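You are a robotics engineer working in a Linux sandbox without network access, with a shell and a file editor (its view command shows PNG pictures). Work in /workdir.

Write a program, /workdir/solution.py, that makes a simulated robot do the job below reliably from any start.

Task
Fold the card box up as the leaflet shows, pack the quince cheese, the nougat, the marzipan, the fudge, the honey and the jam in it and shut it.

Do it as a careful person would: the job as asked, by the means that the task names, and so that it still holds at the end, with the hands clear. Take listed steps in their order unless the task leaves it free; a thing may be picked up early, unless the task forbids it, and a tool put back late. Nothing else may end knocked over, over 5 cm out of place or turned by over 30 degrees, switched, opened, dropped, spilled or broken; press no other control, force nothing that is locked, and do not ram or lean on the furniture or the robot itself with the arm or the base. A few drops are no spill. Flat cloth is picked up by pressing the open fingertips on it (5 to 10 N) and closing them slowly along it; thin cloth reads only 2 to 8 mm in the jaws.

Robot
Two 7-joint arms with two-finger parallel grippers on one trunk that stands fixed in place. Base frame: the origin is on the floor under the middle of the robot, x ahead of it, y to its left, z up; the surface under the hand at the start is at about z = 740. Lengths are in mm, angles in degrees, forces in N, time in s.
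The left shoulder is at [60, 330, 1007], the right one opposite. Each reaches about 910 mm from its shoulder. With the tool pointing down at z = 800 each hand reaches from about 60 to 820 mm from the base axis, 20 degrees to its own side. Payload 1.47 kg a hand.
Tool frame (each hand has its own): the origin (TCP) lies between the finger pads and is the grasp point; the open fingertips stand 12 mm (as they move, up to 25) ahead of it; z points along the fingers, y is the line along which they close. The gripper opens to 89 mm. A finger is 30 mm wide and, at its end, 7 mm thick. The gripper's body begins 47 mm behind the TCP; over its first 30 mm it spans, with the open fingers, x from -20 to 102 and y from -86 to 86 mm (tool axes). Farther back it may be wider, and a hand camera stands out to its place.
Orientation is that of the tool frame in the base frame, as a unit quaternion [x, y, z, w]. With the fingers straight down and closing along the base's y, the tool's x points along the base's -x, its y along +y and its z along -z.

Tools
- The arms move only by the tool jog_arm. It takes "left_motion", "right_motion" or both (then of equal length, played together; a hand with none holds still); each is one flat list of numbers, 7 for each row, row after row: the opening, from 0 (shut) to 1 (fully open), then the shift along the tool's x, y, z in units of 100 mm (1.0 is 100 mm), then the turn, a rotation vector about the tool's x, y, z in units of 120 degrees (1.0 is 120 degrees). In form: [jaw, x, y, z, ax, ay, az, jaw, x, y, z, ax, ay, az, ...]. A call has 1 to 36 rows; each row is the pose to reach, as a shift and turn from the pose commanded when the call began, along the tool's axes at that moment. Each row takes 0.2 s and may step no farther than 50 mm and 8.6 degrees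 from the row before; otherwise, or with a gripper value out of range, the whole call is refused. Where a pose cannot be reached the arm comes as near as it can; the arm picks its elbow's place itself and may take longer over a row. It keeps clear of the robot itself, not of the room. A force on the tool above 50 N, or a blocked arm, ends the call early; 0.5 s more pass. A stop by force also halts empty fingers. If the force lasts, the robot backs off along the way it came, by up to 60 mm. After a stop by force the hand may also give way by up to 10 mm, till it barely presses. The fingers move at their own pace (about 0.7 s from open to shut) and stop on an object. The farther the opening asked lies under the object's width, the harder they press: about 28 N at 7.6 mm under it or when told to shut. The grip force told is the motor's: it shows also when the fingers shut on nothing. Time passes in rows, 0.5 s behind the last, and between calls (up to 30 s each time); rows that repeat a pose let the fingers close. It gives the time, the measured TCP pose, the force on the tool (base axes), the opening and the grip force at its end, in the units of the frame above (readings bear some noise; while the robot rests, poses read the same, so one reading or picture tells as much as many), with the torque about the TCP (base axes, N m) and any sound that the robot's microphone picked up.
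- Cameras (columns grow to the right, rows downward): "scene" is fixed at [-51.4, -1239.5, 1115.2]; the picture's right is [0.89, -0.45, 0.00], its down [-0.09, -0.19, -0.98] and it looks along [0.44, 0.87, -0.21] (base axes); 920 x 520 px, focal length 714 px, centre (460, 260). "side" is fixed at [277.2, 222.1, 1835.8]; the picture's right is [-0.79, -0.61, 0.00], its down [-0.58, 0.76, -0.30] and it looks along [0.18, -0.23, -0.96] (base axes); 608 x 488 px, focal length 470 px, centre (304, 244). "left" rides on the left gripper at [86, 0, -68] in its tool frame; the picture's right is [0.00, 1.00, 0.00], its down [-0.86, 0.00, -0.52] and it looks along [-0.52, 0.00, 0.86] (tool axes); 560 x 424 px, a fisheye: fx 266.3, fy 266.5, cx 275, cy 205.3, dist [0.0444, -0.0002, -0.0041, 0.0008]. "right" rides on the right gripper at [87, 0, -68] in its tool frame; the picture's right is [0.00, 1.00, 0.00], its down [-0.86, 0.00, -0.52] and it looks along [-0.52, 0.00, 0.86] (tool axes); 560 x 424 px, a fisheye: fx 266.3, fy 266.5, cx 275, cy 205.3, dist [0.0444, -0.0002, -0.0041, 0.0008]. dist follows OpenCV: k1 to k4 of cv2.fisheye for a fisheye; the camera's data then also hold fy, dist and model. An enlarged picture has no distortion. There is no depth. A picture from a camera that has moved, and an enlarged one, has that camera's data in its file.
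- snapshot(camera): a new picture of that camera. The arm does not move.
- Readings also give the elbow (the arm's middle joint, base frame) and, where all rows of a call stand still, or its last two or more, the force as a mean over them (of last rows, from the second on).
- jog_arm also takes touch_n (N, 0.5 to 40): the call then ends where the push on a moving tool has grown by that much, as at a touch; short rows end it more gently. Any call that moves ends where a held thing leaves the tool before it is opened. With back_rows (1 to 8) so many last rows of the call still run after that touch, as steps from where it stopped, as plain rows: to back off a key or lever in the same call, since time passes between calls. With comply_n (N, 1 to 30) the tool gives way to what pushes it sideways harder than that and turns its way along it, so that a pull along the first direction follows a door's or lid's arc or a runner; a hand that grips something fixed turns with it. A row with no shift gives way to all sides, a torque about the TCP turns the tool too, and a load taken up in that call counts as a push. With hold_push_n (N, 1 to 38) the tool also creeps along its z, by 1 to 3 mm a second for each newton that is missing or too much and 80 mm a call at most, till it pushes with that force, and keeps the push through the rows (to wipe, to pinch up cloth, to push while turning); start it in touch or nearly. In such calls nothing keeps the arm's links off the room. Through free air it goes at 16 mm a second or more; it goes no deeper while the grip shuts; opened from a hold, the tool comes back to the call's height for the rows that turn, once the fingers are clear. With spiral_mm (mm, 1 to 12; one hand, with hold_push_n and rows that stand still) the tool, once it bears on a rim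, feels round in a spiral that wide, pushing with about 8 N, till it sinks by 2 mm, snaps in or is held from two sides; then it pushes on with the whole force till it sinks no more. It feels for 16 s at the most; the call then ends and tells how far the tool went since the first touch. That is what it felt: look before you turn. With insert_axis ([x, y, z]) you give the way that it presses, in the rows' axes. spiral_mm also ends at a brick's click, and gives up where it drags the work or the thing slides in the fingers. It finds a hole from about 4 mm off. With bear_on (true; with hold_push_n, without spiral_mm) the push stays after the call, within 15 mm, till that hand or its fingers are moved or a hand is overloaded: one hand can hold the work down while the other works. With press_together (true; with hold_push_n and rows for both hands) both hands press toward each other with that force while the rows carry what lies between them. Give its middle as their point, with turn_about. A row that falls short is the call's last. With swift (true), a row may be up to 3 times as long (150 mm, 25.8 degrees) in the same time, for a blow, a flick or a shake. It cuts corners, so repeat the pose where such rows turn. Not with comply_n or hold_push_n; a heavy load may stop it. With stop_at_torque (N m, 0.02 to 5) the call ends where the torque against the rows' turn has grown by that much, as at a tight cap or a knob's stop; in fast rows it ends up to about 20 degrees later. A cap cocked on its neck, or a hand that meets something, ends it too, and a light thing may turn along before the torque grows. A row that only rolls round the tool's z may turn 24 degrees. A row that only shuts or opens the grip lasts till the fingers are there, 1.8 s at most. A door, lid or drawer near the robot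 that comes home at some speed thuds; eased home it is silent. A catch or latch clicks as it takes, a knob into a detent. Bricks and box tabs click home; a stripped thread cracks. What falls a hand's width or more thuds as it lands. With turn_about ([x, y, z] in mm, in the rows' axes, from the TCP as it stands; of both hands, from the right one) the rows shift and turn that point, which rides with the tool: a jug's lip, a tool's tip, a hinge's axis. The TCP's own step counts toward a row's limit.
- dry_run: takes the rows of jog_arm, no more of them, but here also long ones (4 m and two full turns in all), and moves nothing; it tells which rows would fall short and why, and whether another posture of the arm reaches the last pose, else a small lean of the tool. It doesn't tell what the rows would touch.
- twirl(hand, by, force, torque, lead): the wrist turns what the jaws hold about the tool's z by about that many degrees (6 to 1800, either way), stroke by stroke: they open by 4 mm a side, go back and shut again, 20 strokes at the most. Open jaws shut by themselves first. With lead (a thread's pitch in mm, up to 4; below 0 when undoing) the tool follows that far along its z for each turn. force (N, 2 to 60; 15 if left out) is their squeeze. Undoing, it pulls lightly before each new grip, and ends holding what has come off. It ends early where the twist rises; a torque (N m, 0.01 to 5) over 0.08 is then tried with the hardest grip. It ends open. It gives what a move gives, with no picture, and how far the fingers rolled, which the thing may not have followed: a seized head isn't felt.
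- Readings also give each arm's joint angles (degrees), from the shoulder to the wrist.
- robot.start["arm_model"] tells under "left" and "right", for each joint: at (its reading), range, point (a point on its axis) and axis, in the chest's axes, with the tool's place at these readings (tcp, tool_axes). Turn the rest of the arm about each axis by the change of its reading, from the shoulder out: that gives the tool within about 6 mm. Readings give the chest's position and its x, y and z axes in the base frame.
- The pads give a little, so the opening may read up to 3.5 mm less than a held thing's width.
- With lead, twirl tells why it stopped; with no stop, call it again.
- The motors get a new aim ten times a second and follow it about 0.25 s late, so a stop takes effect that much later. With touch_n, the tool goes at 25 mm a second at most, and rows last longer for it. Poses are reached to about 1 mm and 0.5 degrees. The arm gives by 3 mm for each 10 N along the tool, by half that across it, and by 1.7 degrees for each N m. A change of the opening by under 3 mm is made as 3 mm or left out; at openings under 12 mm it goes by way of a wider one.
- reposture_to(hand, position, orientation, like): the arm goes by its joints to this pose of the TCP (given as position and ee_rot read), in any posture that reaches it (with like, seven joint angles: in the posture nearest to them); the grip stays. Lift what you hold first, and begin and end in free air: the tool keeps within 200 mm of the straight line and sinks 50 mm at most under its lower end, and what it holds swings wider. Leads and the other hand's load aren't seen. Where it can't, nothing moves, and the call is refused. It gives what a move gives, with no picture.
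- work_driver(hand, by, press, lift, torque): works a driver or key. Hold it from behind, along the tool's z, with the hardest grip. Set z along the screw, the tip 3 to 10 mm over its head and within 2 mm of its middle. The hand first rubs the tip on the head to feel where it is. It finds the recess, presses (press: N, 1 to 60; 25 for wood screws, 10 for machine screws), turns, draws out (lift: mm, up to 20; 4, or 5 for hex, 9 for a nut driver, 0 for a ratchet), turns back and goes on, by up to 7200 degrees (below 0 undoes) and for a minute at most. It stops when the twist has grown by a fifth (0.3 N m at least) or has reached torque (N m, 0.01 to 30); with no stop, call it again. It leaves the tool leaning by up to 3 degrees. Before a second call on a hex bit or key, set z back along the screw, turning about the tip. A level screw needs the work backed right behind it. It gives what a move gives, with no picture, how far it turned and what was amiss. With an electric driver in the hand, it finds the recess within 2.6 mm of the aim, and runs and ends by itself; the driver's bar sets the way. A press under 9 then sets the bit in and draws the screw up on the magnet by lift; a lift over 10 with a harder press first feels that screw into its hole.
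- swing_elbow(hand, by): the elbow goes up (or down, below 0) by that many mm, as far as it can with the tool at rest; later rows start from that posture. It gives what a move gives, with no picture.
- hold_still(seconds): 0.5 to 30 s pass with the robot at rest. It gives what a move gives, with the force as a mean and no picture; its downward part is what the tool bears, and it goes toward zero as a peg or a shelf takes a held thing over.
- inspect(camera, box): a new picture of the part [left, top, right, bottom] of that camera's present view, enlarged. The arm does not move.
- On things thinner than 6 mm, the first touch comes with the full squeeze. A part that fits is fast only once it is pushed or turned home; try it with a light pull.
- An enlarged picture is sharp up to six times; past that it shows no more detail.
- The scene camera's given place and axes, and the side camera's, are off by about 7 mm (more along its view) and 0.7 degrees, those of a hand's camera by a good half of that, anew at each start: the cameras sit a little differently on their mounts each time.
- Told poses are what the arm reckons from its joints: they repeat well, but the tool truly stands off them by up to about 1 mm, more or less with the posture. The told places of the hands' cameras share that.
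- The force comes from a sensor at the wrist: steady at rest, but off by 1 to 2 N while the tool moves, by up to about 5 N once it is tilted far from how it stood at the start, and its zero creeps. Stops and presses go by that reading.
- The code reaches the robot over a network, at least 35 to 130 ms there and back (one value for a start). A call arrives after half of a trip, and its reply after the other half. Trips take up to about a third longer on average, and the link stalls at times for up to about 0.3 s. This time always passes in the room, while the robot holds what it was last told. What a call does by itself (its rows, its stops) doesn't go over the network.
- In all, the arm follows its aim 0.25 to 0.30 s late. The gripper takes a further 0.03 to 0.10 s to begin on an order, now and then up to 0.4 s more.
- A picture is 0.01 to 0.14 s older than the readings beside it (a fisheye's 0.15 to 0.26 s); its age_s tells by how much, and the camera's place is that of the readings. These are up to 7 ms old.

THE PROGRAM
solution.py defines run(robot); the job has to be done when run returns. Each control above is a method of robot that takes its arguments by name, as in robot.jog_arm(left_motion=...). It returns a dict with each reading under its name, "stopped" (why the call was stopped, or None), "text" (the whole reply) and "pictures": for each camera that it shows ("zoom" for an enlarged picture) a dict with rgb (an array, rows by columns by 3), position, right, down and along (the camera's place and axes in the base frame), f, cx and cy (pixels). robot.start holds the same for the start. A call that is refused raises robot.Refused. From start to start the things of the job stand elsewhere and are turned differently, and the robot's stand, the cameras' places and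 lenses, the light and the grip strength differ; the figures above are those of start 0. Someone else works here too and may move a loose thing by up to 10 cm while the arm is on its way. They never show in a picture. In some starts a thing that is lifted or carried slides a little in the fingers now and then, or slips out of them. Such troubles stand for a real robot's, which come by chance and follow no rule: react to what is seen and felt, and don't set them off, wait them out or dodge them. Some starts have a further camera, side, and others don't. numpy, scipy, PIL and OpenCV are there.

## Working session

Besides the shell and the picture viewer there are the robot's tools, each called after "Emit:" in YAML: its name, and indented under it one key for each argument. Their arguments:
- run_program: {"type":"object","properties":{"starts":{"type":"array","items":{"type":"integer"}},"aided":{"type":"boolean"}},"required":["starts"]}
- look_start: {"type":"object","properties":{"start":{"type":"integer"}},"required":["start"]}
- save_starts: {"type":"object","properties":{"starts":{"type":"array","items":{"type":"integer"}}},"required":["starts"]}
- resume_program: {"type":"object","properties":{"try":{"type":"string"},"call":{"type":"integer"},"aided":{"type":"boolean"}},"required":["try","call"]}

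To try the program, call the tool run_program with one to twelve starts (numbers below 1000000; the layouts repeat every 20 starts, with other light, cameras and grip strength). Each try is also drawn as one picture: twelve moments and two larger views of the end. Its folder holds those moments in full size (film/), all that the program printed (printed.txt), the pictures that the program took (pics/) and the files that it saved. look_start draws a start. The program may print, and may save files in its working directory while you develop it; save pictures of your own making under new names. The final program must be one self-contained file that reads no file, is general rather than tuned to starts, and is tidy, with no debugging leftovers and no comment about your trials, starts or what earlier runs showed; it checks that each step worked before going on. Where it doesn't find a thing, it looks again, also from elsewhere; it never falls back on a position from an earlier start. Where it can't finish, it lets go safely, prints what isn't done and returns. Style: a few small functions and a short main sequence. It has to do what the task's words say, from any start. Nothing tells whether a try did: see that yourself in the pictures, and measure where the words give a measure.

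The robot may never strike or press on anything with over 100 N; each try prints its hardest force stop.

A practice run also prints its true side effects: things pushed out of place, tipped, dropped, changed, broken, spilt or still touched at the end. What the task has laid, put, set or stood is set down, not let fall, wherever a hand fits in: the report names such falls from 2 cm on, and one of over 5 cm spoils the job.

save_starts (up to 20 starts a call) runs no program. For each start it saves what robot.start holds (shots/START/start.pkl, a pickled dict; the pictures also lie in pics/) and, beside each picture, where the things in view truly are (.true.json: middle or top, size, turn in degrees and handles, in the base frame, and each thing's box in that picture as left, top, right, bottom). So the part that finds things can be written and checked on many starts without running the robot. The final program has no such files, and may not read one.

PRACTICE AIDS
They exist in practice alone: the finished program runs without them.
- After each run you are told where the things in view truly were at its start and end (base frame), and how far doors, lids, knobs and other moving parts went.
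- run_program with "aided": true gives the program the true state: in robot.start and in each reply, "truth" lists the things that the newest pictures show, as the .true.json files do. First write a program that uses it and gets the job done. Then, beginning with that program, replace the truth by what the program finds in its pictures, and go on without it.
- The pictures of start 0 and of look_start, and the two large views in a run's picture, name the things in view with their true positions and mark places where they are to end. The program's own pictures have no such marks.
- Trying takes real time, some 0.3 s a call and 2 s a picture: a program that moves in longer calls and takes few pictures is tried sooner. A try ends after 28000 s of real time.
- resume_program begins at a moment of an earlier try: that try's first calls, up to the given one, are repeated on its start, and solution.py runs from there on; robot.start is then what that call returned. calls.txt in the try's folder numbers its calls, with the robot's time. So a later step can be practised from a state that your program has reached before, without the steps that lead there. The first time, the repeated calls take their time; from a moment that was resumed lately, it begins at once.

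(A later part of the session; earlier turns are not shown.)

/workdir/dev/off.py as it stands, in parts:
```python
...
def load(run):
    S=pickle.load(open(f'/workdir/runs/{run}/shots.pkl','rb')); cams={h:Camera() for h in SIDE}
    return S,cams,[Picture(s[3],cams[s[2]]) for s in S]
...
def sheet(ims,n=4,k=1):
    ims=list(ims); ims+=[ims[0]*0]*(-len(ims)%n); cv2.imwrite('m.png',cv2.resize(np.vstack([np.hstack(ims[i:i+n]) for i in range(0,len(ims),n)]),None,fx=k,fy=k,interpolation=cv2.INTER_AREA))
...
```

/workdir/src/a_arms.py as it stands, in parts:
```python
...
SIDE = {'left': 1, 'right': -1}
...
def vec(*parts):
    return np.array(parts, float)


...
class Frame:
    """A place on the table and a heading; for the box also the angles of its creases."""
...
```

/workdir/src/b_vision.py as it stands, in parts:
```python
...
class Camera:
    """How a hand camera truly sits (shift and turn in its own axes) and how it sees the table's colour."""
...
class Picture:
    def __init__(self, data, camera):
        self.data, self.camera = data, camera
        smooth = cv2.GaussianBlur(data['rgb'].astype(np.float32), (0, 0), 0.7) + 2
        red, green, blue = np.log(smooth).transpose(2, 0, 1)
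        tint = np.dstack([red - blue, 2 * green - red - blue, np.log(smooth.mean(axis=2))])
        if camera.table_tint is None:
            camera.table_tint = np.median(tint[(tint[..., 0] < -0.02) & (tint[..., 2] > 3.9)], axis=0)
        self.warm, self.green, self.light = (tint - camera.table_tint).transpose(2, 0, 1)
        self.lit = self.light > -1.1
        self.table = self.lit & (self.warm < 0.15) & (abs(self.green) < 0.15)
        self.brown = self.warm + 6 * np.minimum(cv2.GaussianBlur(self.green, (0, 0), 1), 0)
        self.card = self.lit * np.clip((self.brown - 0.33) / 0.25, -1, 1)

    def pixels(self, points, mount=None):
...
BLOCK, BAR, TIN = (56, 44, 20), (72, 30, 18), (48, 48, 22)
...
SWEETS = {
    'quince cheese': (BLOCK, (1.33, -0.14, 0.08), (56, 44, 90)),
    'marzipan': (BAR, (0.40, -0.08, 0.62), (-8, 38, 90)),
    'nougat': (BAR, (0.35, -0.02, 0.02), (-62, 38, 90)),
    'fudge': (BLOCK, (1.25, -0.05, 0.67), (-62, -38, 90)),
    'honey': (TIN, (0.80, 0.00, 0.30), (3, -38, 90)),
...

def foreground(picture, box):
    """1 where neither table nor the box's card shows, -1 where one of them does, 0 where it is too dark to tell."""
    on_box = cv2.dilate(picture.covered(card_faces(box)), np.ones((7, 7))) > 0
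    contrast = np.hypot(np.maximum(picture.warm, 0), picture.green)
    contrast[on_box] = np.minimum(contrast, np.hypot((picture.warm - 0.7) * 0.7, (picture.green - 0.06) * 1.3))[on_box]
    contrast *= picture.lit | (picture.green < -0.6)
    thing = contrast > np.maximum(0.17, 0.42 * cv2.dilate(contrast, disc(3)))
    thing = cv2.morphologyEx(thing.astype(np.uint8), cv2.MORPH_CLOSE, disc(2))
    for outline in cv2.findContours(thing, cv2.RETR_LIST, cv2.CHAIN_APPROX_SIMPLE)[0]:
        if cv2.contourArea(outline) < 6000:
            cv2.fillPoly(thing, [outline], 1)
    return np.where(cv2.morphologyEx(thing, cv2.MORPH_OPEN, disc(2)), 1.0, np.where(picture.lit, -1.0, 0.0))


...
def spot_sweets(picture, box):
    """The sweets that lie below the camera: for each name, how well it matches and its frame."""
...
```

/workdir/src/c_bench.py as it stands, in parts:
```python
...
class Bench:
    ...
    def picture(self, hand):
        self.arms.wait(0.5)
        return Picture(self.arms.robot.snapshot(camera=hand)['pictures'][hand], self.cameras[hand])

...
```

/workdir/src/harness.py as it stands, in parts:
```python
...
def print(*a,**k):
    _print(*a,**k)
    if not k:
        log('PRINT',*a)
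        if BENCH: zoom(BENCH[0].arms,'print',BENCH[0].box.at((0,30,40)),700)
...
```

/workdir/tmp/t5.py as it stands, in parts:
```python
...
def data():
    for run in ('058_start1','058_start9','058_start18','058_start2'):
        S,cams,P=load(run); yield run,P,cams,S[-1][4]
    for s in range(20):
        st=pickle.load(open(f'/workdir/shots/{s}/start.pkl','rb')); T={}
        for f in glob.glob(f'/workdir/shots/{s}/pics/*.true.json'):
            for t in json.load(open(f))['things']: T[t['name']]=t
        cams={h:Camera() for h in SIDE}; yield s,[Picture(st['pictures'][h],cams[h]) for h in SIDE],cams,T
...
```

```bash
cd /workdir && for s in 39 29 24; do echo == $s; grep -E "^LOOK|heard" runs/065_start$s/log.txt | cut -c1-150 | awk '/^LOOK/{ if ($6!="") print; next} {print}' ; tail -22 runs/065_start$s/log.txt | grep -E "shut_lid|press_lid" | cut -c1-200; done
```

```text
== 39
LOOK #142 0.68 box(499.2,-4.7,740.7)y2.8 err(-0.2,-0.3) Rs=86
LOOK #167 0.68 box(499.1,-4.6,740.7)y3.4 err(-0.1,-0.4) Ls=80
LOOK #187 0.69 box(498.5,-4.2,740.7)y3.4 err(-0.5,-0.8) Rfe=94
LOOK #207 0.73 box(498.1,-4.0,740.7)y3.5 err(-0.1,-1.0) Lfe=82/82
LOOK #229 0.75 box(498.5,-0.1,740.7)y3.4 err(-0.6,-0.8) wt=37/36
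LOOK #250 0.73 box(497.3,0.6,740.7)y3.4 err(0.7,-0.6) wt=75/66
#272 t504 press_tabs:888 | (497,-1)y3 iw=98 wt=81 | L:F(-1,0,34)w0 R:w18  heard: click, click
LOOK #282 0.76 box(494.6,0.5,740.7)y2.8 err(1.3,-0.5) wt=90/81 fw=90/90 iw=90/98
LOOK #301 0.74 box(494.9,0.6,740.7)y2.9 err(0.0,-1.6) Rbe=95
LOOK #320 0.78 box(494.0,0.3,740.7)y3.0 err(0.9,-1.3) Lbe=79
LOOK #353 0.76 box(489.2,-110.5,740.7)y0.3 err(-0.2,-0.5) Rw=62
LOOK #375 0.76 box(487.8,-111.2,740.7)y-0.0 err(-0.8,-0.8) Lw=52
LOOK #400 0.72 box(487.0,-111.3,740.7)y0.0 err(-0.0,-1.7) flap=133/96
LOOK #422 0.72 box(486.0,-110.7,740.7)y0.1 err(-0.0,-2.3) bw=45 lid=-2/6
LOOK #570 0.75 box(453.2,20.8,740.7)y-89.6 err(1.8,0.8) bw=36 lid=6
LOOK #589 0.74 box(423.2,19.5,740.7)y-92.1 err(1.4,2.9) Rw=90/88 Lw=90/88 bw=88 lid=89/90
#573 t1106 shut_lid:1246 | (454,19)y-90  | L:w55 R:w55 
#574 t1108 shut_lid:1247 | (454,19)y-90  | L:w55 R:F(1,1,-0)w55 
#575 t1111 shut_lid:1248 | (457,19)y-90 TILT1 Lw=93 lid=9 Rw=101 | L:e(0,3,-0)F(0,6,0)w37 R:e(1,-3,1)F(2,-4,-1)w38 
#576 t1114 shut_lid:1250 | (459,20)y-89 Lw=95 lid=70 | L:e(-0,3,1)F(-0,5,0)w43 R:e(0,-3,2)F(1,-4,0)w41 
#577 t1117 shut_lid:1252 | (459,20)y-89 Lw=88 Rw=88 | L:w67 R:F(1,1,1)w68 
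#578 t1120 shut_lid:1253 | (426,18)y-92 lid=90 Rbe=100 | L:w75 R:w75 
#579 t1120 shut_lid:1254 | (426,18)y-92  | L:w75 R:w75 
#590 t1140 press_lid:1266 T | (426,18)y-92  | L:w0 R:w0 
#591 t1141 press_lid:1267 | (426,18)y-92  | L:w0 R:F(1,1,1)w0 
#592 t1143 press_lid:1268 | (426,18)y-92  | L:w0 R:w0 
== 29
LOOK #174 0.79 box(448.8,5.0,740.3)y-2.0 err(0.2,1.0) Rs=86
LOOK #199 0.72 box(448.5,4.9,740.3)y-1.5 err(-0.5,1.1) Ls=82
LOOK #219 0.73 box(447.9,5.6,740.3)y-1.5 err(-0.9,1.4) Rfe=79
LOOK #239 0.77 box(447.0,5.9,740.3)y-1.5 err(-0.0,1.1) Lfe=83
LOOK #261 0.72 box(446.2,7.1,740.3)y-1.6 err(-0.2,0.9) wt=70/66
#284 t509 press_tabs:888 | (446,7)y-2 iw=98 wt=81 | L:F(-1,-2,33)w0 R:w18  heard: click, click
LOOK #294 0.75 box(442.8,6.8,740.3)y-2.4 err(2.2,1.3) wt=90/81 fw=91/90 iw=90/98
LOOK #313 0.79 box(444.8,4.3,740.3)y-2.6 err(0.1,0.8) Rbe=91
LOOK #332 0.84 box(443.7,2.5,740.3)y-2.7 err(-0.8,1.4) Lbe=95/96
LOOK #365 0.76 box(446.2,-112.0,740.3)y0.0 err(-0.2,1.0) Rw=60
LOOK #387 0.76 box(444.6,-112.2,740.3)y-0.4 err(0.4,1.2) Lw=55
LOOK #412 0.73 box(444.0,-112.7,740.3)y-0.4 err(-0.0,0.7) flap=93/98
LOOK #435 0.64 box(443.7,-115.1,740.3)y-0.7 err(0.2,2.1) bw=41 lid=5/6
LOOK #565 0.75 box(411.2,18.6,740.3)y-90.1 err(-1.4,0.8) bw=34 lid=8
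LOOK #584 0.74 box(406.8,17.9,740.3)y-90.1 err(-1.1,2.2) Rw=90/88 Lw=75/88 bw=87 lid=93/89
#566 t1077 shut_lid:1245 T | (412,20)y-90  | L:F(-1,-2,-2)w0 R:w0 
#567 t1079 shut_lid:1245 T | (412,20)y-90  | L:F(-0,-2,-1)w0 R:w0 
#568 t1081 shut_lid:1246 | (412,20)y-90  | L:F(-0,-4,-2)w56 R:w56 
#569 t1082 shut_lid:1247 | (412,19)y-90  | L:F(-0,-4,-2)w56 R:w56 
#570 t1086 shut_lid:1248 | (413,19)y-90 TILT1 Lw=100 lid=9 Rw=98 | L:e(0,3,-0)F(0,2,-2)w36 R:e(1,-3,0)F(-1,-6,-2)w36 
#571 t1090 shut_lid:1250 | (414,19)y-90 Lbe=95 lid=74 Rbe=95 | L:e(-0,2,-0)F(-0,2,-2)w42 R:e(-0,-2,0)F(-1,-5,1)w44 
#572 t1092 shut_lid:1252 | (414,19)y-90 Lw=88 Rw=88 | L:F(-0,-3,-1)w67 R:w67 
#573 t1094 shut_lid:1253 | (409,19)y-90 lid=89 | L:F(-0,-2,-1)w75 R:w75 
#574 t1095 shut_lid:1254 | (409,19)y-90  | L:F(-0,-2,-2)w74 R:w75 
#585 t1116 press_lid:1266 T | (409,19)y-90  | L:w0 R:w0 
#586 t1118 press_lid:1267 | (409,19)y-90  | L:w0 R:w0 
#587 t1119 press_lid:1268 | (409,19)y-90  | L:w0 R:w0 
== 24
LOOK #132 0.75 box(435.6,-3.8,740.2)y1.3 err(-0.6,0.8) Rs=87
LOOK #157 0.75 box(435.6,-3.8,740.2)y1.6 err(-0.6,0.8) Ls=86
LOOK #177 0.81 box(435.0,-3.4,740.2)y1.6 err(-1.0,0.5) Rfe=102
LOOK #197 0.86 box(434.6,-2.9,740.2)y1.6 err(-0.6,0.9) Lfe=92/82
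LOOK #219 0.84 box(434.0,-2.0,740.2)y1.5 err(-0.0,0.0) wt=149/66
#240 t482 press_tabs:888 | (433,-2)y1 iw=98 wt=81 | L:F(-1,-0,34)w0 R:w18  heard: click, click
LOOK #250 0.70 box(433.9,-1.9,740.2)y1.3 err(-0.9,-0.1) wt=90/81 fw=121/90 iw=90/98
LOOK #269 0.89 box(432.0,-2.9,740.2)y1.1 err(-0.0,-0.1) Rbe=95
LOOK #288 0.91 box(431.8,-3.8,740.2)y0.9 err(-0.8,-0.2) Lbe=95
LOOK #321 0.84 box(430.5,-110.6,740.2)y0.0 err(-0.5,0.6) Rw=63
LOOK #343 0.83 box(429.7,-111.2,740.2)y0.0 err(-0.7,0.2) Lw=0
LOOK #365 0.83 box(428.9,-112.0,740.2)y0.0 err(0.1,-0.0) Lw=2
LOOK #387 0.82 box(428.0,-112.5,740.2)y-0.1 err(0.0,0.5) Lw=12
LOOK #409 0.84 box(427.4,-113.6,740.2)y-0.3 err(-0.5,0.6) Lw=61
LOOK #434 0.94 box(426.7,-113.7,740.2)y-0.3 err(0.3,-0.3) flap=126/98
LOOK #456 0.72 box(426.0,-114.4,740.2)y-0.6 err(-0.0,0.4) bw=41 lid=6/6
LOOK #606 0.88 box(400.2,19.9,740.2)y-90.3 err(-0.1,-0.2) bw=36 lid=7
LOOK #625 0.95 box(400.7,19.8,740.2)y-90.5 err(-0.2,-0.7) Rw=90/88 Lw=90/88 bw=91 lid=90/89
#607 t1211 shut_lid:1245 T | (400,20)y-90  | L:w0 R:F(1,-1,-1)w0 
#608 t1213 shut_lid:1245 T | (400,20)y-90  | L:w0 R:F(1,-2,-0)w0 
#609 t1214 shut_lid:1246 | (400,20)y-90  | L:w54 R:F(2,-2,-0)w56 
#610 t1216 shut_lid:1247 | (400,20)y-90  | L:w55 R:F(2,-2,0)w56 
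#611 t1219 shut_lid:1248 | (403,19)y-90 Lw=99 lid=12 Rw=100 | L:e(-0,3,1)F(0,6,-0)w37 R:e(1,-3,1)F(2,-8,1)w36 
#612 t1222 shut_lid:1250 | (404,20)y-90 Lbe=94 Lw=101 lid=74 Rbe=94 | L:e(-1,1,1)F(0,4,2)w42 R:e(-0,-2,0)F(2,-6,0)w42 
#613 t1224 shut_lid:1252 | (404,20)y-90 Lw=88 Rw=88 | L:w67 R:F(1,-2,1)w67 
#614 t1226 shut_lid:1253 | (400,20)y-90 lid=89 | L:F(1,0,1)w74 R:F(2,-2,0)w74 
#615 t1227 shut_lid:1254 | (400,20)y-90  | L:w74 R:F(1,-2,-0)w74 
#626 t1248 press_lid:1266 T | (400,20)y-90  | L:w0 R:w0 
#627 t1249 press_lid:1267 | (400,20)y-90  | L:F(1,-1,1)w0 R:w0 
#628 t1251 press_lid:1268 | (400,20)y-90  | L:w0 R:F(0,-2,2)w0 
```

```bash
cd /workdir && awk '/^LOOK #288/,/^LOOK #434/' runs/065_start24/log.txt | grep -E "pin_down:735|lift|fold_wing|fold_flap|stand_up|LOOK|approach:773" | cut -c1-200; echo; for r in runs/064_start0 runs/064_start18 runs/065_start29 runs/065_start39 runs/065_start24; do echo $r; grep -E " lift:" $r/log.txt | cut -c1-170; done
```

```text
LOOK #288 0.91 box(431.8,-3.8,740.2)y0.9 err(-0.8,-0.2) Lbe=95
LOOK #299 0.85 box(430.3,-110.2,740.2)y-0.2 err(-0.3,0.2)
#304 t634 pin_down:735 | (430,-110)y0  | L:w0 R:F(1,-2,28)w0 
#307 t638 approach:773 | (430,-110)y0  | L:w60 R:F(1,-2,28)w0 
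#308 t641 lift:778 | (430,-110)y0  | L:e(-4,0,-2)F(18,1,1)w64 R:F(-12,-0,28)w0 
#309 t644 lift:787 | (430,-110)y0 Rw=70 | L:e(3,1,4)F(8,1,9)w62 R:F(-2,-0,28)w0 
#310 t645 fold_wing:898 | (430,-110)y0 Rw=119 | L:e(-4,-0,-1)F(2,-0,4)w61 R:F(-4,-1,28)w0 
#311 t648 fold_wing:899 W | (430,-110)y0 Rw=113 | L:e(-4,-0,-1)F(3,-0,4)w61 R:F(-4,-1,28)w0 
#312 t649 fold_wing:900 | (430,-110)y0 Rw=62 | L:w60 R:F(-1,-1,28)w0 
LOOK #321 0.84 box(430.5,-110.6,740.2)y0.0 err(-0.5,0.6) Rw=63
#326 t671 pin_down:735 | (430,-110)y0  | L:w0 R:F(1,-2,30)w0 
#329 t675 approach:773 | (430,-110)y0  | L:w60 R:F(1,-1,30)w0 
#330 t678 lift:778 | (430,-110)y0  | L:e(-2,0,-3)F(-25,-3,3)w65 R:F(12,-3,30)w0 D30 
#331 t680 lift:787 | (430,-110)y0  | L:e(3,-0,-0)w60 R:F(2,-4,32)w0 D25 
#332 t682 fold_wing:898 | (430,-110)y0  | L:e(3,1,-0)w60 R:F(3,-3,32)w0 D25 
#333 t684 fold_wing:899 W | (430,-110)y0  | L:e(4,0,0)w60 R:F(4,-2,30)w0 D25 
#334 t686 fold_wing:900 | (430,-110)y0  | L:w60 R:F(0,-2,30)w0 
LOOK #343 0.83 box(429.7,-111.2,740.2)y0.0 err(-0.7,0.2) Lw=0
#348 t706 pin_down:735 | (430,-111)y0  | L:w0 R:F(0,-2,30)w0 
#351 t711 approach:773 | (430,-111)y0  | L:w60 R:F(-0,-2,31)w0 
#352 t713 lift:778 | (430,-111)y0  | L:e(-1,-0,-3)F(-25,-3,5)w65 R:F(11,-2,30)w0 D31 
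#353 t716 lift:787 | (429,-111)y0  | L:e(2,-0,-1)w60 R:F(2,-2,30)w0 D25 
#354 t718 fold_wing:898 | (429,-111)y0  | L:e(4,0,0)w60 R:F(3,-2,31)w0 D26 
#355 t720 fold_wing:899 W | (429,-111)y0  | L:e(4,1,0)w60 R:F(3,-2,31)w0 D26 
#356 t722 fold_wing:900 | (430,-111)y0  | L:w60 R:F(-0,-2,31)w0 
LOOK #365 0.83 box(428.9,-112.0,740.2)y0.0 err(0.1,-0.0) Lw=2
#370 t741 pin_down:735 | (429,-112)y0  | L:w0 R:F(1,-1,28)w0 
#373 t745 approach:773 | (429,-112)y0  | L:w60 R:F(1,-2,29)w0 
#374 t747 lift:778 | (429,-112)y0  | L:e(-1,1,-3)F(-23,-2,3)w64 R:F(12,-3,29)w0 D30 
#375 t750 lift:787 | (429,-111)y0 Lw=5 | L:e(2,-0,-1)w60 R:F(4,-1,29)w0 D25 
#376 t752 fold_wing:898 | (429,-111)y0  | L:e(3,0,0)w60 R:F(4,-2,29)w0 D26 
#377 t754 fold_wing:899 W | (429,-111)y0  | L:e(3,0,0)w60 R:F(4,-2,29)w0 D26 
#378 t756 fold_wing:900 | (429,-111)y0  | L:w60 R:F(1,-1,28)w0 
LOOK #387 0.82 box(428.0,-112.5,740.2)y-0.1 err(0.0,0.5) Lw=12
#392 t775 pin_down:735 | (428,-112)y0  | L:w0 R:F(1,-2,28)w0 
#395 t779 approach:773 | (428,-112)y0  | L:w60 R:F(1,-2,28)w0 
#396 t782 lift:778 | (428,-112)y0  | L:e(-1,0,-3)F(-23,-3,-0)w64 R:F(11,-3,30)w0 D30 
#397 t784 lift:787 | (428,-112)y0 Lw=75 | L:e(1,1,-2)F(-4,-0,3)w61 R:F(4,-1,28)w0 D25 
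#398 t786 fold_wing:898 | (428,-112)y0 Lw=112 | L:e(2,-0,-1)F(-4,0,2)w61 R:F(5,-1,29)w0 D26 
#399 t788 fold_wing:899 W | (428,-112)y0  | L:e(2,-0,-1)F(-4,0,2)w61 R:F(6,-1,29)w0 D26 
#400 t790 fold_wing:900 | (428,-112)y0 Lw=62 | L:w60 R:F(1,-1,28)w0 
LOOK #409 0.84 box(427.4,-113.6,740.2)y-0.3 err(-0.5,0.6) Lw=61
#414 t809 pin_down:735 | (427,-113)y0  | L:w0 R:F(2,-1,32)w0 
#417 t814 approach:773 | (427,-113)y0  | L:w60 R:F(2,-1,32)w0 
#418 t817 lift:778 | (427,-113)y0  | L:e(0,-2,-1)F(2,22,1)w64 R:F(3,-13,31)w0 
#419 t820 lift:787 | (427,-113)y0 flap=74 | L:e(-0,1,5)F(-5,9,18)w63 R:F(3,-3,31)w0 
#420 t821 fold_flap:913 | (427,-113)y0 flap=102 | L:e(0,-3,1)F(0,2,6)w62 R:F(2,-5,32)w0 
#421 t823 fold_flap:914 | (427,-113)y0 flap=33 | L:w60 R:F(2,-1,33)w0 
#422 t824 fold_flap:915 | (427,-113)y0 flap=39 | L:w60 R:F(2,-1,33)w0 
#423 t827 fold_flap:917 | (427,-113)y0  | L:w0 R:F(2,-1,33)w0 
#424 t831 fold_flap:918 | (427,-113)y0 flap=164 | L:e(-0,-1,-1)F(2,1,4)w0 R:F(2,-2,32)w0 
#425 t839 fold_flap:919 W | (427,-113)y0  | L:e(-1,-1,-2)F(2,-0,3)w0 R:F(2,-2,31)w0 
#426 t840 fold_flap:920 | (427,-113)y0 flap=98 | L:w0 R:F(0,-2,34)w0 
LOOK #434 0.94 box(426.7,-113.7,740.2)y-0.3 err(0.3,-0.3) flap=126/98

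runs/064_start0
#129 t251 lift:778 | (496,-2)y3  | L:F(-11,-1,31)w0 R:e(-3,0,-1)F(14,0,2)w63 
#130 t254 lift:786 | (495,-2)y3 Rs=73 | L:F(-5,-0,31)w0 R:e(2,-0,4)F(7,-0,8)w62 
#154 t300 lift:778 | (495,-2)y3  | L:F(9,1,30)w0 D31 R:e(3,-0,-0)F(-12,1,-0)w62 
#155 t302 lift:786 | (496,-2)y3 Ls=79 | L:F(2,1,32)w0 D27 R:e(1,-0,2)F(-4,-0,4)w61 
#217 t410 lift:778 | (492,9)y-1  | L:F(1,11,30)w0 R:e(0,4,-0)F(1,-16,-0)w89 
#218 t413 lift:786 | (492,9)y-1 iw=16 wt=58 | L:F(-1,4,32)w0 R:e(0,-0,5)F(-4,-7,10)w88 
#239 t447 lift:778 | (492,9)y-1 iw=6 wt=86 | L:F(-0,10,31)w0 R:e(-0,7,0)F(2,-10,0)w88 
#240 t450 lift:786 | (492,9)y-1 fw=64 iw=4 Lfe=79 Rfe=85 wt=66 | L:F(-1,5,32)w0 R:F(-0,-6,5)w88 
#316 t616 lift:778 | (484,-110)y0  | L:e(-3,-0,-1)F(16,1,1)w63 R:F(-12,-1,30)w0 
#317 t618 lift:786 | (485,-110)y0 Rw=71 | L:e(3,1,5)F(8,1,9)w62 R:F(-4,-0,29)w0 
#338 t649 lift:778 | (484,-110)y0 Lw=2 | L:e(2,1,-1)F(-16,0,-1)w63 R:F(10,-1,29)w0 D32 
#339 t652 lift:786 | (484,-109)y0 Lw=78 | L:F(-5,0,2)w61 R:F(2,-0,29)w0 D27 
#360 t684 lift:778 | (483,-110)y0  | L:e(0,-1,-1)F(1,24,2)w64 R:F(-0,-14,32)w0 
#361 t687 lift:786 | (483,-110)y0 flap=76 | L:e(1,0,6)F(-5,8,16)w62 R:F(-1,-3,33)w0 
runs/064_start18
#126 t240 lift:778 | (370,-2)y0  | L:F(-12,0,30)w0 R:e(-3,0,-1)F(14,-0,3)w63 
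#127 t243 lift:786 | (370,-2)y0 Rs=72 | L:F(-4,1,29)w0 R:e(3,-0,4)F(8,-3,9)w62 
#151 t286 lift:778 | (370,-2)y0  | L:F(9,1,33)w0 D25 R:e(2,-0,-0)F(-14,1,1)w63 
#152 t289 lift:786 | (371,-2)y0 Ls=72 | L:F(3,-0,32)w0 R:e(-1,-1,4)F(-10,-6,15)w63 
#214 t400 lift:778 | (369,-1)y0  | L:F(-1,11,33)w0 R:e(-0,1,-1)F(3,-19,0)w89 
#215 t403 lift:786 | (369,0)y0 iw=16 wt=58 | L:F(-2,4,34)w0 R:e(-1,-1,4)F(-4,-7,11)w89 
#236 t437 lift:778 | (369,0)y0 iw=5 wt=87 | L:F(0,10,30)w0 R:e(0,4,0)F(2,-11,0)w88 
#237 t440 lift:786 | (369,0)y0 fw=66 iw=4 Lfe=85 Rfe=85 wt=69 | L:F(-2,5,30)w0 R:e(-0,2,-0)F(2,-5,4)w88 
#315 t606 lift:778 | (366,-109)y0  | L:e(-3,-0,-1)F(18,1,1)w64 R:F(-12,0,31)w0 
#316 t609 lift:786 | (367,-109)y0 Rw=70 | L:e(3,0,5)F(9,2,11)w62 R:F(-2,1,29)w0 
#337 t639 lift:778 | (366,-110)y0  | L:e(3,0,-0)F(-18,-1,2)w64 R:F(12,-0,29)w0 D29 
#338 t641 lift:786 | (366,-109)y0 Lw=70 | L:e(-2,1,4)F(-13,7,21)w64 R:F(5,1,28)w0 
#359 t672 lift:778 | (365,-110)y0  | L:e(-0,-3,-0)F(2,21,0)w64 R:F(2,-11,30)w0 
#360 t674 lift:786 | (365,-110)y0 flap=74 | L:e(-0,1,5)F(-4,10,18)w63 R:F(1,-3,32)w0 
runs/065_start29
#158 t281 lift:778 | (450,6)y-1  | L:F(-13,-2,33)w0 R:e(-3,-0,-1)F(14,-1,3)w63 
#159 t283 lift:787 | (449,5)y-2 Rs=72 | L:F(-5,-2,30)w0 R:e(3,-1,4)F(7,-2,9)w62 
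#183 t329 lift:778 | (449,6)y-2  | L:F(8,-2,31)w0 D29 R:e(3,-1,-1)F(-13,1,-0)w62 
#184 t332 lift:787 | (449,5)y-1 Ls=78 | L:F(1,-2,32)w0 D25 R:F(-4,0,2)w61 
#248 t447 lift:778 | (447,7)y-1  | L:F(1,8,30)w0 R:e(1,3,-1)F(1,-16,-0)w89 
#249 t450 lift:787 | (447,8)y-1 iw=16 wt=59 | L:F(-1,-2,30)w0 R:e(0,0,4)F(-5,-7,11)w89 
#270 t484 lift:778 | (446,8)y-1 wt=86 | L:F(1,7,30)w0 R:e(1,5,-0)F(2,-11,0)w88 
#271 t487 lift:787 | (446,8)y-1 fw=65 Lfe=85 Rfe=85 wt=70 | L:F(-2,1,31)w0 R:F(2,-5,3)w87 
#352 t662 lift:778 | (446,-110)y0  | L:e(-3,-0,-1)F(15,1,2)w63 R:F(-12,1,29)w0 
#353 t665 lift:787 | (447,-110)y0 Rw=70 | L:e(3,1,4)F(9,1,9)w62 R:F(-3,0,28)w0 
#374 t696 lift:778 | (446,-110)y0  | L:e(2,1,-2)F(-18,1,-0)w64 R:F(10,-1,30)w0 D32 
#375 t699 lift:787 | (446,-110)y0 Lw=79 | L:F(-4,0,2)w61 R:F(3,1,30)w0 D26 
#396 t729 lift:778 | (445,-111)y0  | L:e(0,-2,-1)F(3,22,0)w64 R:F(0,-13,32)w0 
#397 t732 lift:787 | (445,-111)y0 flap=74 | L:e(0,1,5)F(-4,9,17)w63 R:F(0,-4,32)w0 
runs/065_start39
#126 t249 lift:778 | (501,-6)y3  | L:F(-12,1,32)w0 R:e(-2,0,-1)F(15,0,2)w63 
#127 t252 lift:787 | (500,-6)y3 Rs=72 | L:F(-4,1,31)w0 R:e(2,-0,5)F(7,-1,8)w62 
#151 t297 lift:778 | (500,-6)y3  | L:F(8,0,32)w0 D30 R:e(3,-0,-1)F(-12,0,0)w62 
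#152 t300 lift:787 | (500,-6)y3 Ls=78 | L:F(2,-0,32)w0 D25 R:e(1,-0,4)F(-4,-0,2)w62 
#216 t414 lift:778 | (498,-5)y3  | L:F(-1,13,32)w0 R:e(1,1,-1)F(3,-20,1)w89 
#217 t417 lift:787 | (498,-5)y3 iw=15 wt=60 | L:F(0,2,31)w0 R:e(1,0,5)F(-2,-6,9)w88 
#259 t480 lift:778 | (498,0)y3 iw=5 wt=88 | L:F(0,10,32)w0 R:e(0,4,-1)F(2,-14,2)w88 
#260 t483 lift:787 | (498,0)y3 fw=66 Lfe=85 Rfe=86 wt=71 | L:F(-1,5,33)w0 R:e(0,2,-0)F(2,-5,4)w88 
#340 t659 lift:778 | (489,-111)y0  | L:e(-3,0,-2)F(18,1,-0)w63 R:F(-10,2,29)w0 
#341 t662 lift:787 | (490,-111)y0 Rw=70 | L:e(3,1,4)F(8,2,8)w62 R:F(-3,1,29)w0 
#362 t692 lift:778 | (489,-111)y0 Lw=2 | L:e(3,-0,-1)F(-16,-1,-0)w63 R:F(12,-0,30)w0 D34 
#363 t694 lift:787 | (489,-111)y0 Lw=75 | L:e(1,1,5)F(-10,4,16)w63 R:F(4,0,30)w0 D29 
#384 t725 lift:778 | (487,-112)y0  | L:e(-0,-4,-1)F(1,20,0)w63 R:F(2,-12,30)w0 
#385 t728 lift:787 | (487,-112)y0 flap=75 | L:e(-0,0,5)F(-5,9,16)w62 R:F(1,-2,32)w0 
runs/065_start24
#116 t239 lift:778 | (436,-3)y2  | L:F(-11,-1,29)w0 R:e(-3,-0,-1)F(13,-1,3)w63 
#117 t242 lift:787 | (436,-4)y2 Rs=71 | L:F(-6,-0,30)w0 R:e(2,-1,4)F(7,-2,9)w62 
#141 t288 lift:778 | (435,-4)y1  | L:F(9,-0,31)w0 D27 R:e(3,-1,-1)F(-14,0,0)w62 
#142 t292 lift:787 | (436,-4)y2 Ls=73 | L:F(3,-1,30)w0 R:e(-1,-1,5)F(-8,-6,14)w63 
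#206 t415 lift:778 | (434,-2)y2  | L:F(-1,11,32)w0 R:e(-1,1,-1)F(3,-19,0)w89 
#207 t418 lift:787 | (434,-2)y2 iw=17 wt=57 | L:F(-1,1,33)w0 R:e(-0,-0,4)F(-3,-7,9)w88 
#228 t458 lift:778 | (434,-2)y2 wt=86 | L:F(0,8,31)w0 R:e(0,5,0)F(2,-13,0)w89 
#229 t461 lift:787 | (434,-2)y2 fw=65 Lfe=85 Rfe=86 wt=70 | L:F(0,3,34)w0 R:e(-0,2,-0)F(1,-6,3)w88 
#308 t641 lift:778 | (430,-110)y0  | L:e(-4,0,-2)F(18,1,1)w64 R:F(-12,-0,28)w0 
#309 t644 lift:787 | (430,-110)y0 Rw=70 | L:e(3,1,4)F(8,1,9)w62 R:F(-2,-0,28)w0 
#330 t678 lift:778 | (430,-110)y0  | L:e(-2,0,-3)F(-25,-3,3)w65 R:F(12,-3,30)w0 D30 
#331 t680 lift:787 | (430,-110)y0  | L:e(3,-0,-0)w60 R:F(2,-4,32)w0 D25 
#352 t713 lift:778 | (430,-111)y0  | L:e(-1,-0,-3)F(-25,-3,5)w65 R:F(11,-2,30)w0 D31 
#353 t716 lift:787 | (429,-111)y0  | L:e(2,-0,-1)w60 R:F(2,-2,30)w0 D25 
#374 t747 lift:778 | (429,-112)y0  | L:e(-1,1,-3)F(-23,-2,3)w64 R:F(12,-3,29)w0 D30 
#375 t750 lift:787 | (429,-111)y0 Lw=5 | L:e(2,-0,-1)w60 R:F(4,-1,29)w0 D25 
#396 t782 lift:778 | (428,-112)y0  | L:e(-1,0,-3)F(-23,-3,-0)w64 R:F(11,-3,30)w0 D30 
#397 t784 lift:787 | (428,-112)y0 Lw=75 | L:e(1,1,-2)F(-4,-0,3)w61 R:F(4,-1,28)w0 D25 
#418 t817 lift:778 | (427,-113)y0  | L:e(0,-2,-1)F(2,22,1)w64 R:F(3,-13,31)w0 
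#419 t820 lift:787 | (427,-113)y0 flap=74 | L:e(-0,1,5)F(-5,9,18)w63 R:F(3,-3,31)w0 
```

```bash
cd /workdir && python3 - <<'EOF'
import pickle
S=pickle.load(open('tmp/s21.pkl','rb')); pickle.dump(S,open('runs/065_start21/shots.pkl','wb'))
EOF
rm -rf runs/065_start21/pics/[1-9][0-9][0-9][0-9]_* runs/065_start21/pics/[3-9][0-9][0-9]_*
cat > tmp/t23.py <<'EOF'
exec(open('/workdir/dev/off.py').read())
np.set_printoptions(precision=2)
ims=[]
for r in ['065_start21','064_start18','065_start39','065_start29']:
    S=pickle.load(open(f'/workdir/runs/{r}/shots.pkl','rb'))
    for k in (0,2,6,13):
        s=S[k]; cam=Camera(); 
        first=[x for x in S if x[2]==s[2]][0]; Picture(first[3],cam)
        p=Picture(s[3],cam); g=p.light-np.median(p.light[p.table])
        v=cv2.applyColorMap(np.clip((g+0.5)*255,0,255).astype(np.uint8),cv2.COLORMAP_JET); v[~p.table]//=5
        ims+=[p.data['rgb'][:,:,::-1],v]
ims=ims[:8]+ims[8:16]+ims[16:24]
sheet(ims,4,0.6)
EOF
python3 tmp/t23.py
```

```text
(no output)
```

View /workdir/tmp/m.png

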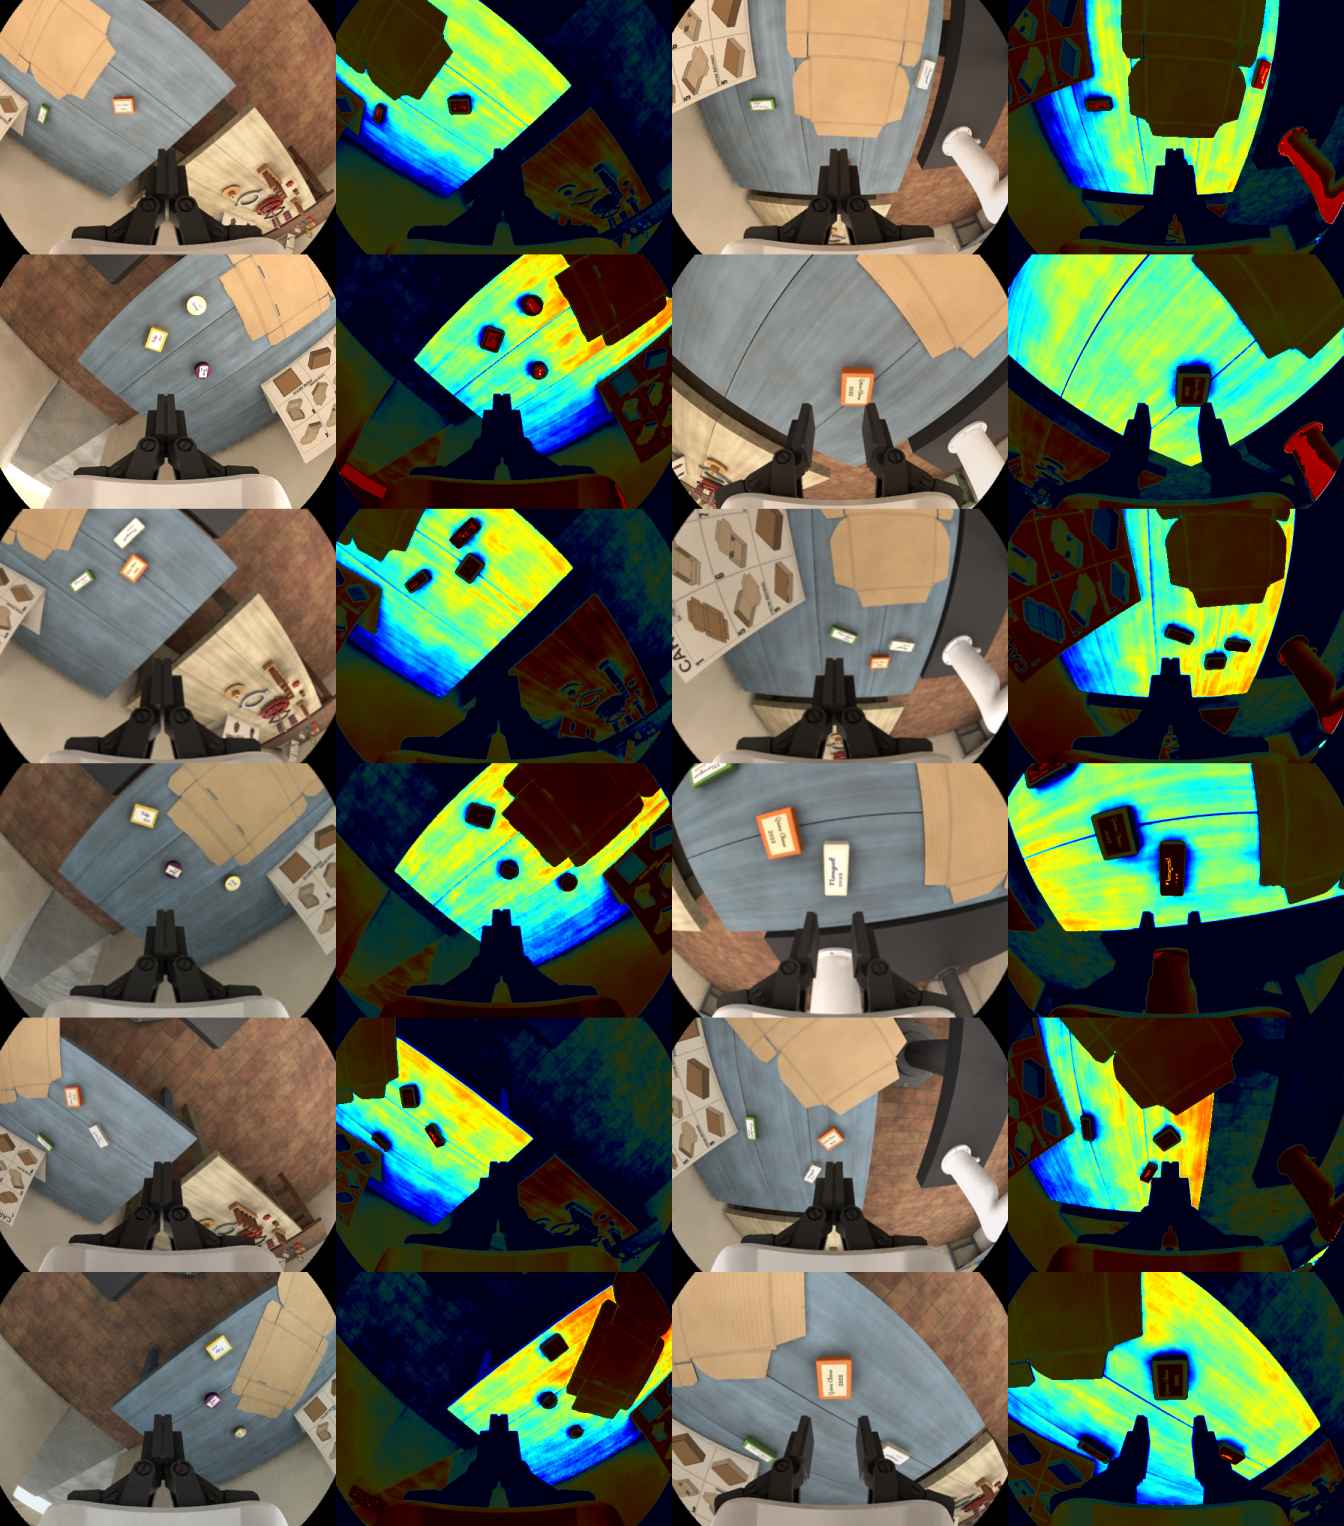

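```bash
cd /workdir && cp -r src tmp/src_065 && python3 - <<'EOF'
def sub(p,pairs):
    s=open(p).read()
    for a,b in pairs:
        assert s.count(a)==1,(p,a)
        s=s.replace(a,b)
    open(p,'w').write(s)
sub('src/b_vision.py',[("""            camera.table_tint = np.median(tint[(tint[..., 0] < -0.02) & (tint[..., 2] > 3.9)], axis=0)
""","""            lit = tint[tint[..., 2] > 3.9]
            camera.table_tint = np.median(lit[lit[:, 0] < np.percentile(lit[:, 0], 5) + 0.12], axis=0)
"""),
("""def foreground(picture, box):
""","""def glare(picture):
    \"\"\"How much brighter each pixel is than the table round it; white things show by this alone.\"\"\"
    light = picture.light - np.median(picture.light[picture.table])
    weight = (picture.table & (light < 0.35)).astype(np.float32)
    return light - cv2.blur(light * weight, (91, 91)) / (cv2.blur(weight, (91, 91)) + 0.02)


def foreground(picture, box):
"""),
("""    contrast = np.hypot(np.maximum(picture.warm, 0), picture.green)
""","""    contrast = np.linalg.norm([np.maximum(picture.warm, 0), picture.green, np.maximum(glare(picture) - 0.15, 0)], axis=0)
"""),
("(BAR, (0.35, -0.02, 0.02)","(BAR, (0.28, -0.03, 0.02)")])
EOF
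cat > tmp/t24.py <<'EOF'
import sys,glob,pickle,json,os
src=sys.argv[1]
exec(''.join(open(f).read() for f in sorted(glob.glob(f'/workdir/{src}/[a-e]_*.py'))))
np.set_printoptions(precision=2,suppress=True)
res={n:[] for n in SWEETS}; miss=[]; false=[]
def check(tag,p,box,T,strict=True):
    found=spot_sweets(p,box); eye=p.data['position']
    for n in SWEETS:
        t=T.get(n)
        if not t: continue
        c=vec(*t['centre']); px=p.pixels(c[None])[0]
        vis=np.linalg.norm((c-eye)[:2])<0.8*(eye[2]-c[2]) and 60<px[0]<500 and 50<px[1]<225
        if n in found:
            e=(found[n][1].origin-c)[:2]
            if np.linalg.norm(e)>12: false.append((tag,n,round(found[n][0],2),e.round()))
            elif vis: res[n].append((found[n][0],np.linalg.norm(e)))
        elif vis: miss.append((tag,n))
for r in sorted(glob.glob('/workdir/runs/06[3-9]*/shots.pkl')):
    S=pickle.load(open(r,'rb')); cams={}
    last=S[-1]
    for s in S:
        w=s[1].split(':')[0]
        if w not in ('tour','sight','count_in','find'): continue
        h=s[2]
        mount=[x for x in S if x[2]==h][-1][5][3]
        if h not in cams: cams[h]=Camera(mount,None if w=='tour' else s[5][4])
        box=Frame(s[5][0],s[5][1],s[5][2])
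        if s[0]<47 and w=='tour':
            b=s[4]['card box']; box=Frame(vec(*b['centre'][:2],740),b['yaw'])
        check(f"{r.split('/')[3]}#{s[0]}{w}",Picture(s[3],cams[h]),box,s[4])
    print(r.split('/')[3],[c.table_tint for c in cams.values()])
for n in sorted(map(int,os.listdir('/workdir/shots'))):
    st=pickle.load(open(f'/workdir/shots/{n}/start.pkl','rb')); T={}
    for c in ('left','right','scene','side'):
        f=f'/workdir/shots/{n}/pics/000_{c}.true.json'
        if os.path.exists(f): T.update({t['name']:t for t in json.load(open(f))['things']})
    b=T['card box']; box=Frame(vec(*b['centre'][:2],740),b['yaw'])
    for h in SIDE:
        cam=Camera(); check(f'shot{n}{h}',Picture(st['pictures'][h],cam),box,T)
        if n in (20,21,26,7,17): print(n,h,cam.table_tint)
for n,v in res.items():
    v=np.array(v); print(n,len(v),'score',np.percentile(v[:,0],[0,5,50]),'err',np.percentile(v[:,1],[50,95,100]))
print('miss',miss); print('false',false)
EOF
(python3 tmp/t24.py tmp/src_065 > tmp/old.txt 2>&1 &) ; python3 tmp/t24.py src > tmp/new.txt 2>&1; sleep 20; cat tmp/old.txt | cut -c1-1500; echo; cat tmp/new.txt | cut -c1-1500
```

```text
063_start11 [array([-0.24,  0.07,  4.76], dtype=float32), array([-0.26,  0.08,  4.68], dtype=float32)]
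064_start0 [array([-0.26,  0.11,  4.66], dtype=float32), array([-0.14,  0.09,  4.72], dtype=float32)]
064_start18 [array([-0.1 ,  0.05,  4.88], dtype=float32), array([-0.17,  0.09,  4.6 ], dtype=float32)]
065_start21 [array([-0.03,  0.05,  5.06], dtype=float32), array([-0.05,  0.06,  4.89], dtype=float32)]
065_start24 [array([-0.24,  0.09,  4.78], dtype=float32), array([-0.17,  0.04,  4.67], dtype=float32)]
065_start29 [array([-0.07,  0.09,  4.59], dtype=float32), array([-0.08,  0.11,  4.45], dtype=float32)]
065_start39 [array([-0.13,  0.05,  4.87], dtype=float32), array([-0.21,  0.09,  4.69], dtype=float32)]
7 left [-0.22  0.1   4.89]
7 right [-0.26  0.12  4.64]
17 left [-0.27  0.05  4.92]
17 right [-0.23  0.02  4.91]
20 left [-0.03  0.07  4.93]
20 right [-0.1   0.07  4.67]
21 left [-0.04  0.05  5.02]
21 right [-0.06  0.06  4.81]
26 left [-0.07  0.1   5.01]
26 right [-0.03  0.06  4.78]
quince cheese 66 score [0.68 0.72 0.86] err [2.18 7.98 9.27]
marzipan 62 score [0.72 0.77 0.84] err [1.87 6.23 7.87]
nougat 45 score [0.6  0.65 0.86] err [ 2.09  7.6  11.21]
fudge 56 score [0.69 0.78 0.85] err [2.   6.46 7.85]
honey 69 score [0.64 0.71 0.85] err [ 2.01  7.64 10.16]
jam 53 score [0.65 0.7  0.79] err [2.48 6.87 8.1 ]
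miss [('063_start11#278tour', 'nougat'), ('063_start11#292tour', 'nougat'), ('063_start11#358tour', 'nougat'), ('063_start11#372tour', 'nougat'), ('065_start21#12tour', 'nougat'), ('065_start21#15tour', 'nougat'), ('065_start21#32tour', 'nougat'), ('065_start21#79sight', 'nougat'), ('065_start21#82sight', 'nougat'), ('065_start21#91tour', 'nougat'), ('065_start21#94tour', 'nougat'), ('065_start21#111tour', 'nougat'), ('065_start21#129sight', 'nougat'), ('065_start21#132sight', 'nougat'), ('065_start21#141tour', 'nougat'), ('065_start21#144tour', 'nougat'), ('065_start21#161tour', 'nougat'), ('065_start21#179sight', 'nougat'), ('065_start21#182sight', 'nougat')]
false [('shot7left', 'honey', np.float64(0.85), array([  3., -14.])), ('shot9left', 'nougat', np.float64(0.56), array([-22.,   6.])), ('shot13right', 'quince cheese', np.float64(0.79), array([-4., 13.])), ('shot19right', 'quince cheese', np.float64(0.85), array([ -8., -10.])), ('shot19right', 'marzipan', np.float64(0.78), array([-13., -11.])), ('shot31left', 'quince cheese', np.float64(0.8), array([  7., -10.])), ('shot33left', 'nougat', np.float64(0.88), array([  9., -10.])), ('shot38left', 'quince cheese', np.float64(0.87), array([-11.,  13.])), ('shot38left', 'marzipan', np.float64(0.83), array([-7., 11.])), ('shot38left', 'nougat', np.float64(0.89), array([-12.,  11.]))]

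063_start11 [array([-0.24,  0.07,  4.76], dtype=float32), array([-0.26,  0.08,  4.68], dtype=float32)]
064_start0 [array([-0.26,  0.11,  4.67], dtype=float32), array([-0.14,  0.09,  4.72], dtype=float32)]
064_start18 [array([-0.1 ,  0.05,  4.88], dtype=float32), array([-0.17,  0.09,  4.6 ], dtype=float32)]
065_start21 [array([-0.02,  0.05,  5.04], dtype=float32), array([-0.04,  0.05,  4.89], dtype=float32)]
065_start24 [array([-0.25,  0.09,  4.78], dtype=float32), array([-0.18,  0.04,  4.67], dtype=float32)]
065_start29 [array([-0.06,  0.09,  4.58], dtype=float32), array([-0.07,  0.1 ,  4.45], dtype=float32)]
065_start39 [array([-0.13,  0.05,  4.87], dtype=float32), array([-0.21,  0.09,  4.69], dtype=float32)]
7 left [-0.22  0.1   4.89]
7 right [-0.27  0.12  4.64]
17 left [-0.27  0.05  4.92]
17 right [-0.24  0.02  4.91]
20 left [-0.02  0.07  4.85]
20 right [-0.1   0.07  4.67]
21 left [-0.02  0.05  4.99]
21 right [-0.05  0.06  4.81]
26 left [-0.06  0.09  5.  ]
26 right [0.03 0.04 4.81]
quince cheese 66 score [0.68 0.72 0.86] err [2.18 7.98 9.27]
marzipan 62 score [0.72 0.77 0.85] err [1.87 6.91 8.25]
nougat 60 score [0.58 0.64 0.87] err [ 1.91  6.69 11.64]
fudge 56 score [0.69 0.78 0.85] err [1.94 6.86 7.85]
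honey 69 score [0.69 0.75 0.85] err [ 1.9   7.6  10.16]
jam 53 score [0.65 0.7  0.78] err [2.48 6.87 8.1 ]
miss [('063_start11#278tour', 'nougat'), ('063_start11#292tour', 'nougat'), ('063_start11#358tour', 'nougat'), ('063_start11#372tour', 'nougat')]
false [('shot7left', 'honey', np.float64(0.86), array([  2., -13.])), ('shot9left', 'nougat', np.float64(0.55), array([-22.,   7.])), ('shot13right', 'quince cheese', np.float64(0.79), array([-4., 13.])), ('shot19right', 'quince cheese', np.float64(0.85), array([ -8., -10.])), ('shot19right', 'marzipan', np.float64(0.75), array([-14., -11.])), ('shot20left', 'nougat', np.float64(0.87), array([-13.,  -2.])), ('shot31left', 'quince cheese', np.float64(0.8), array([  7., -10.])), ('shot33left', 'nougat', np.float64(0.86), array([10., -9.])), ('shot38left', 'quince cheese', np.float64(0.87), array([-11.,  13.])), ('shot38left', 'marzipan', np.float64(0.82), array([-8., 11.])), ('shot38left', 'nougat', np.float64(0.88), array([-12.,  11.]))]
```

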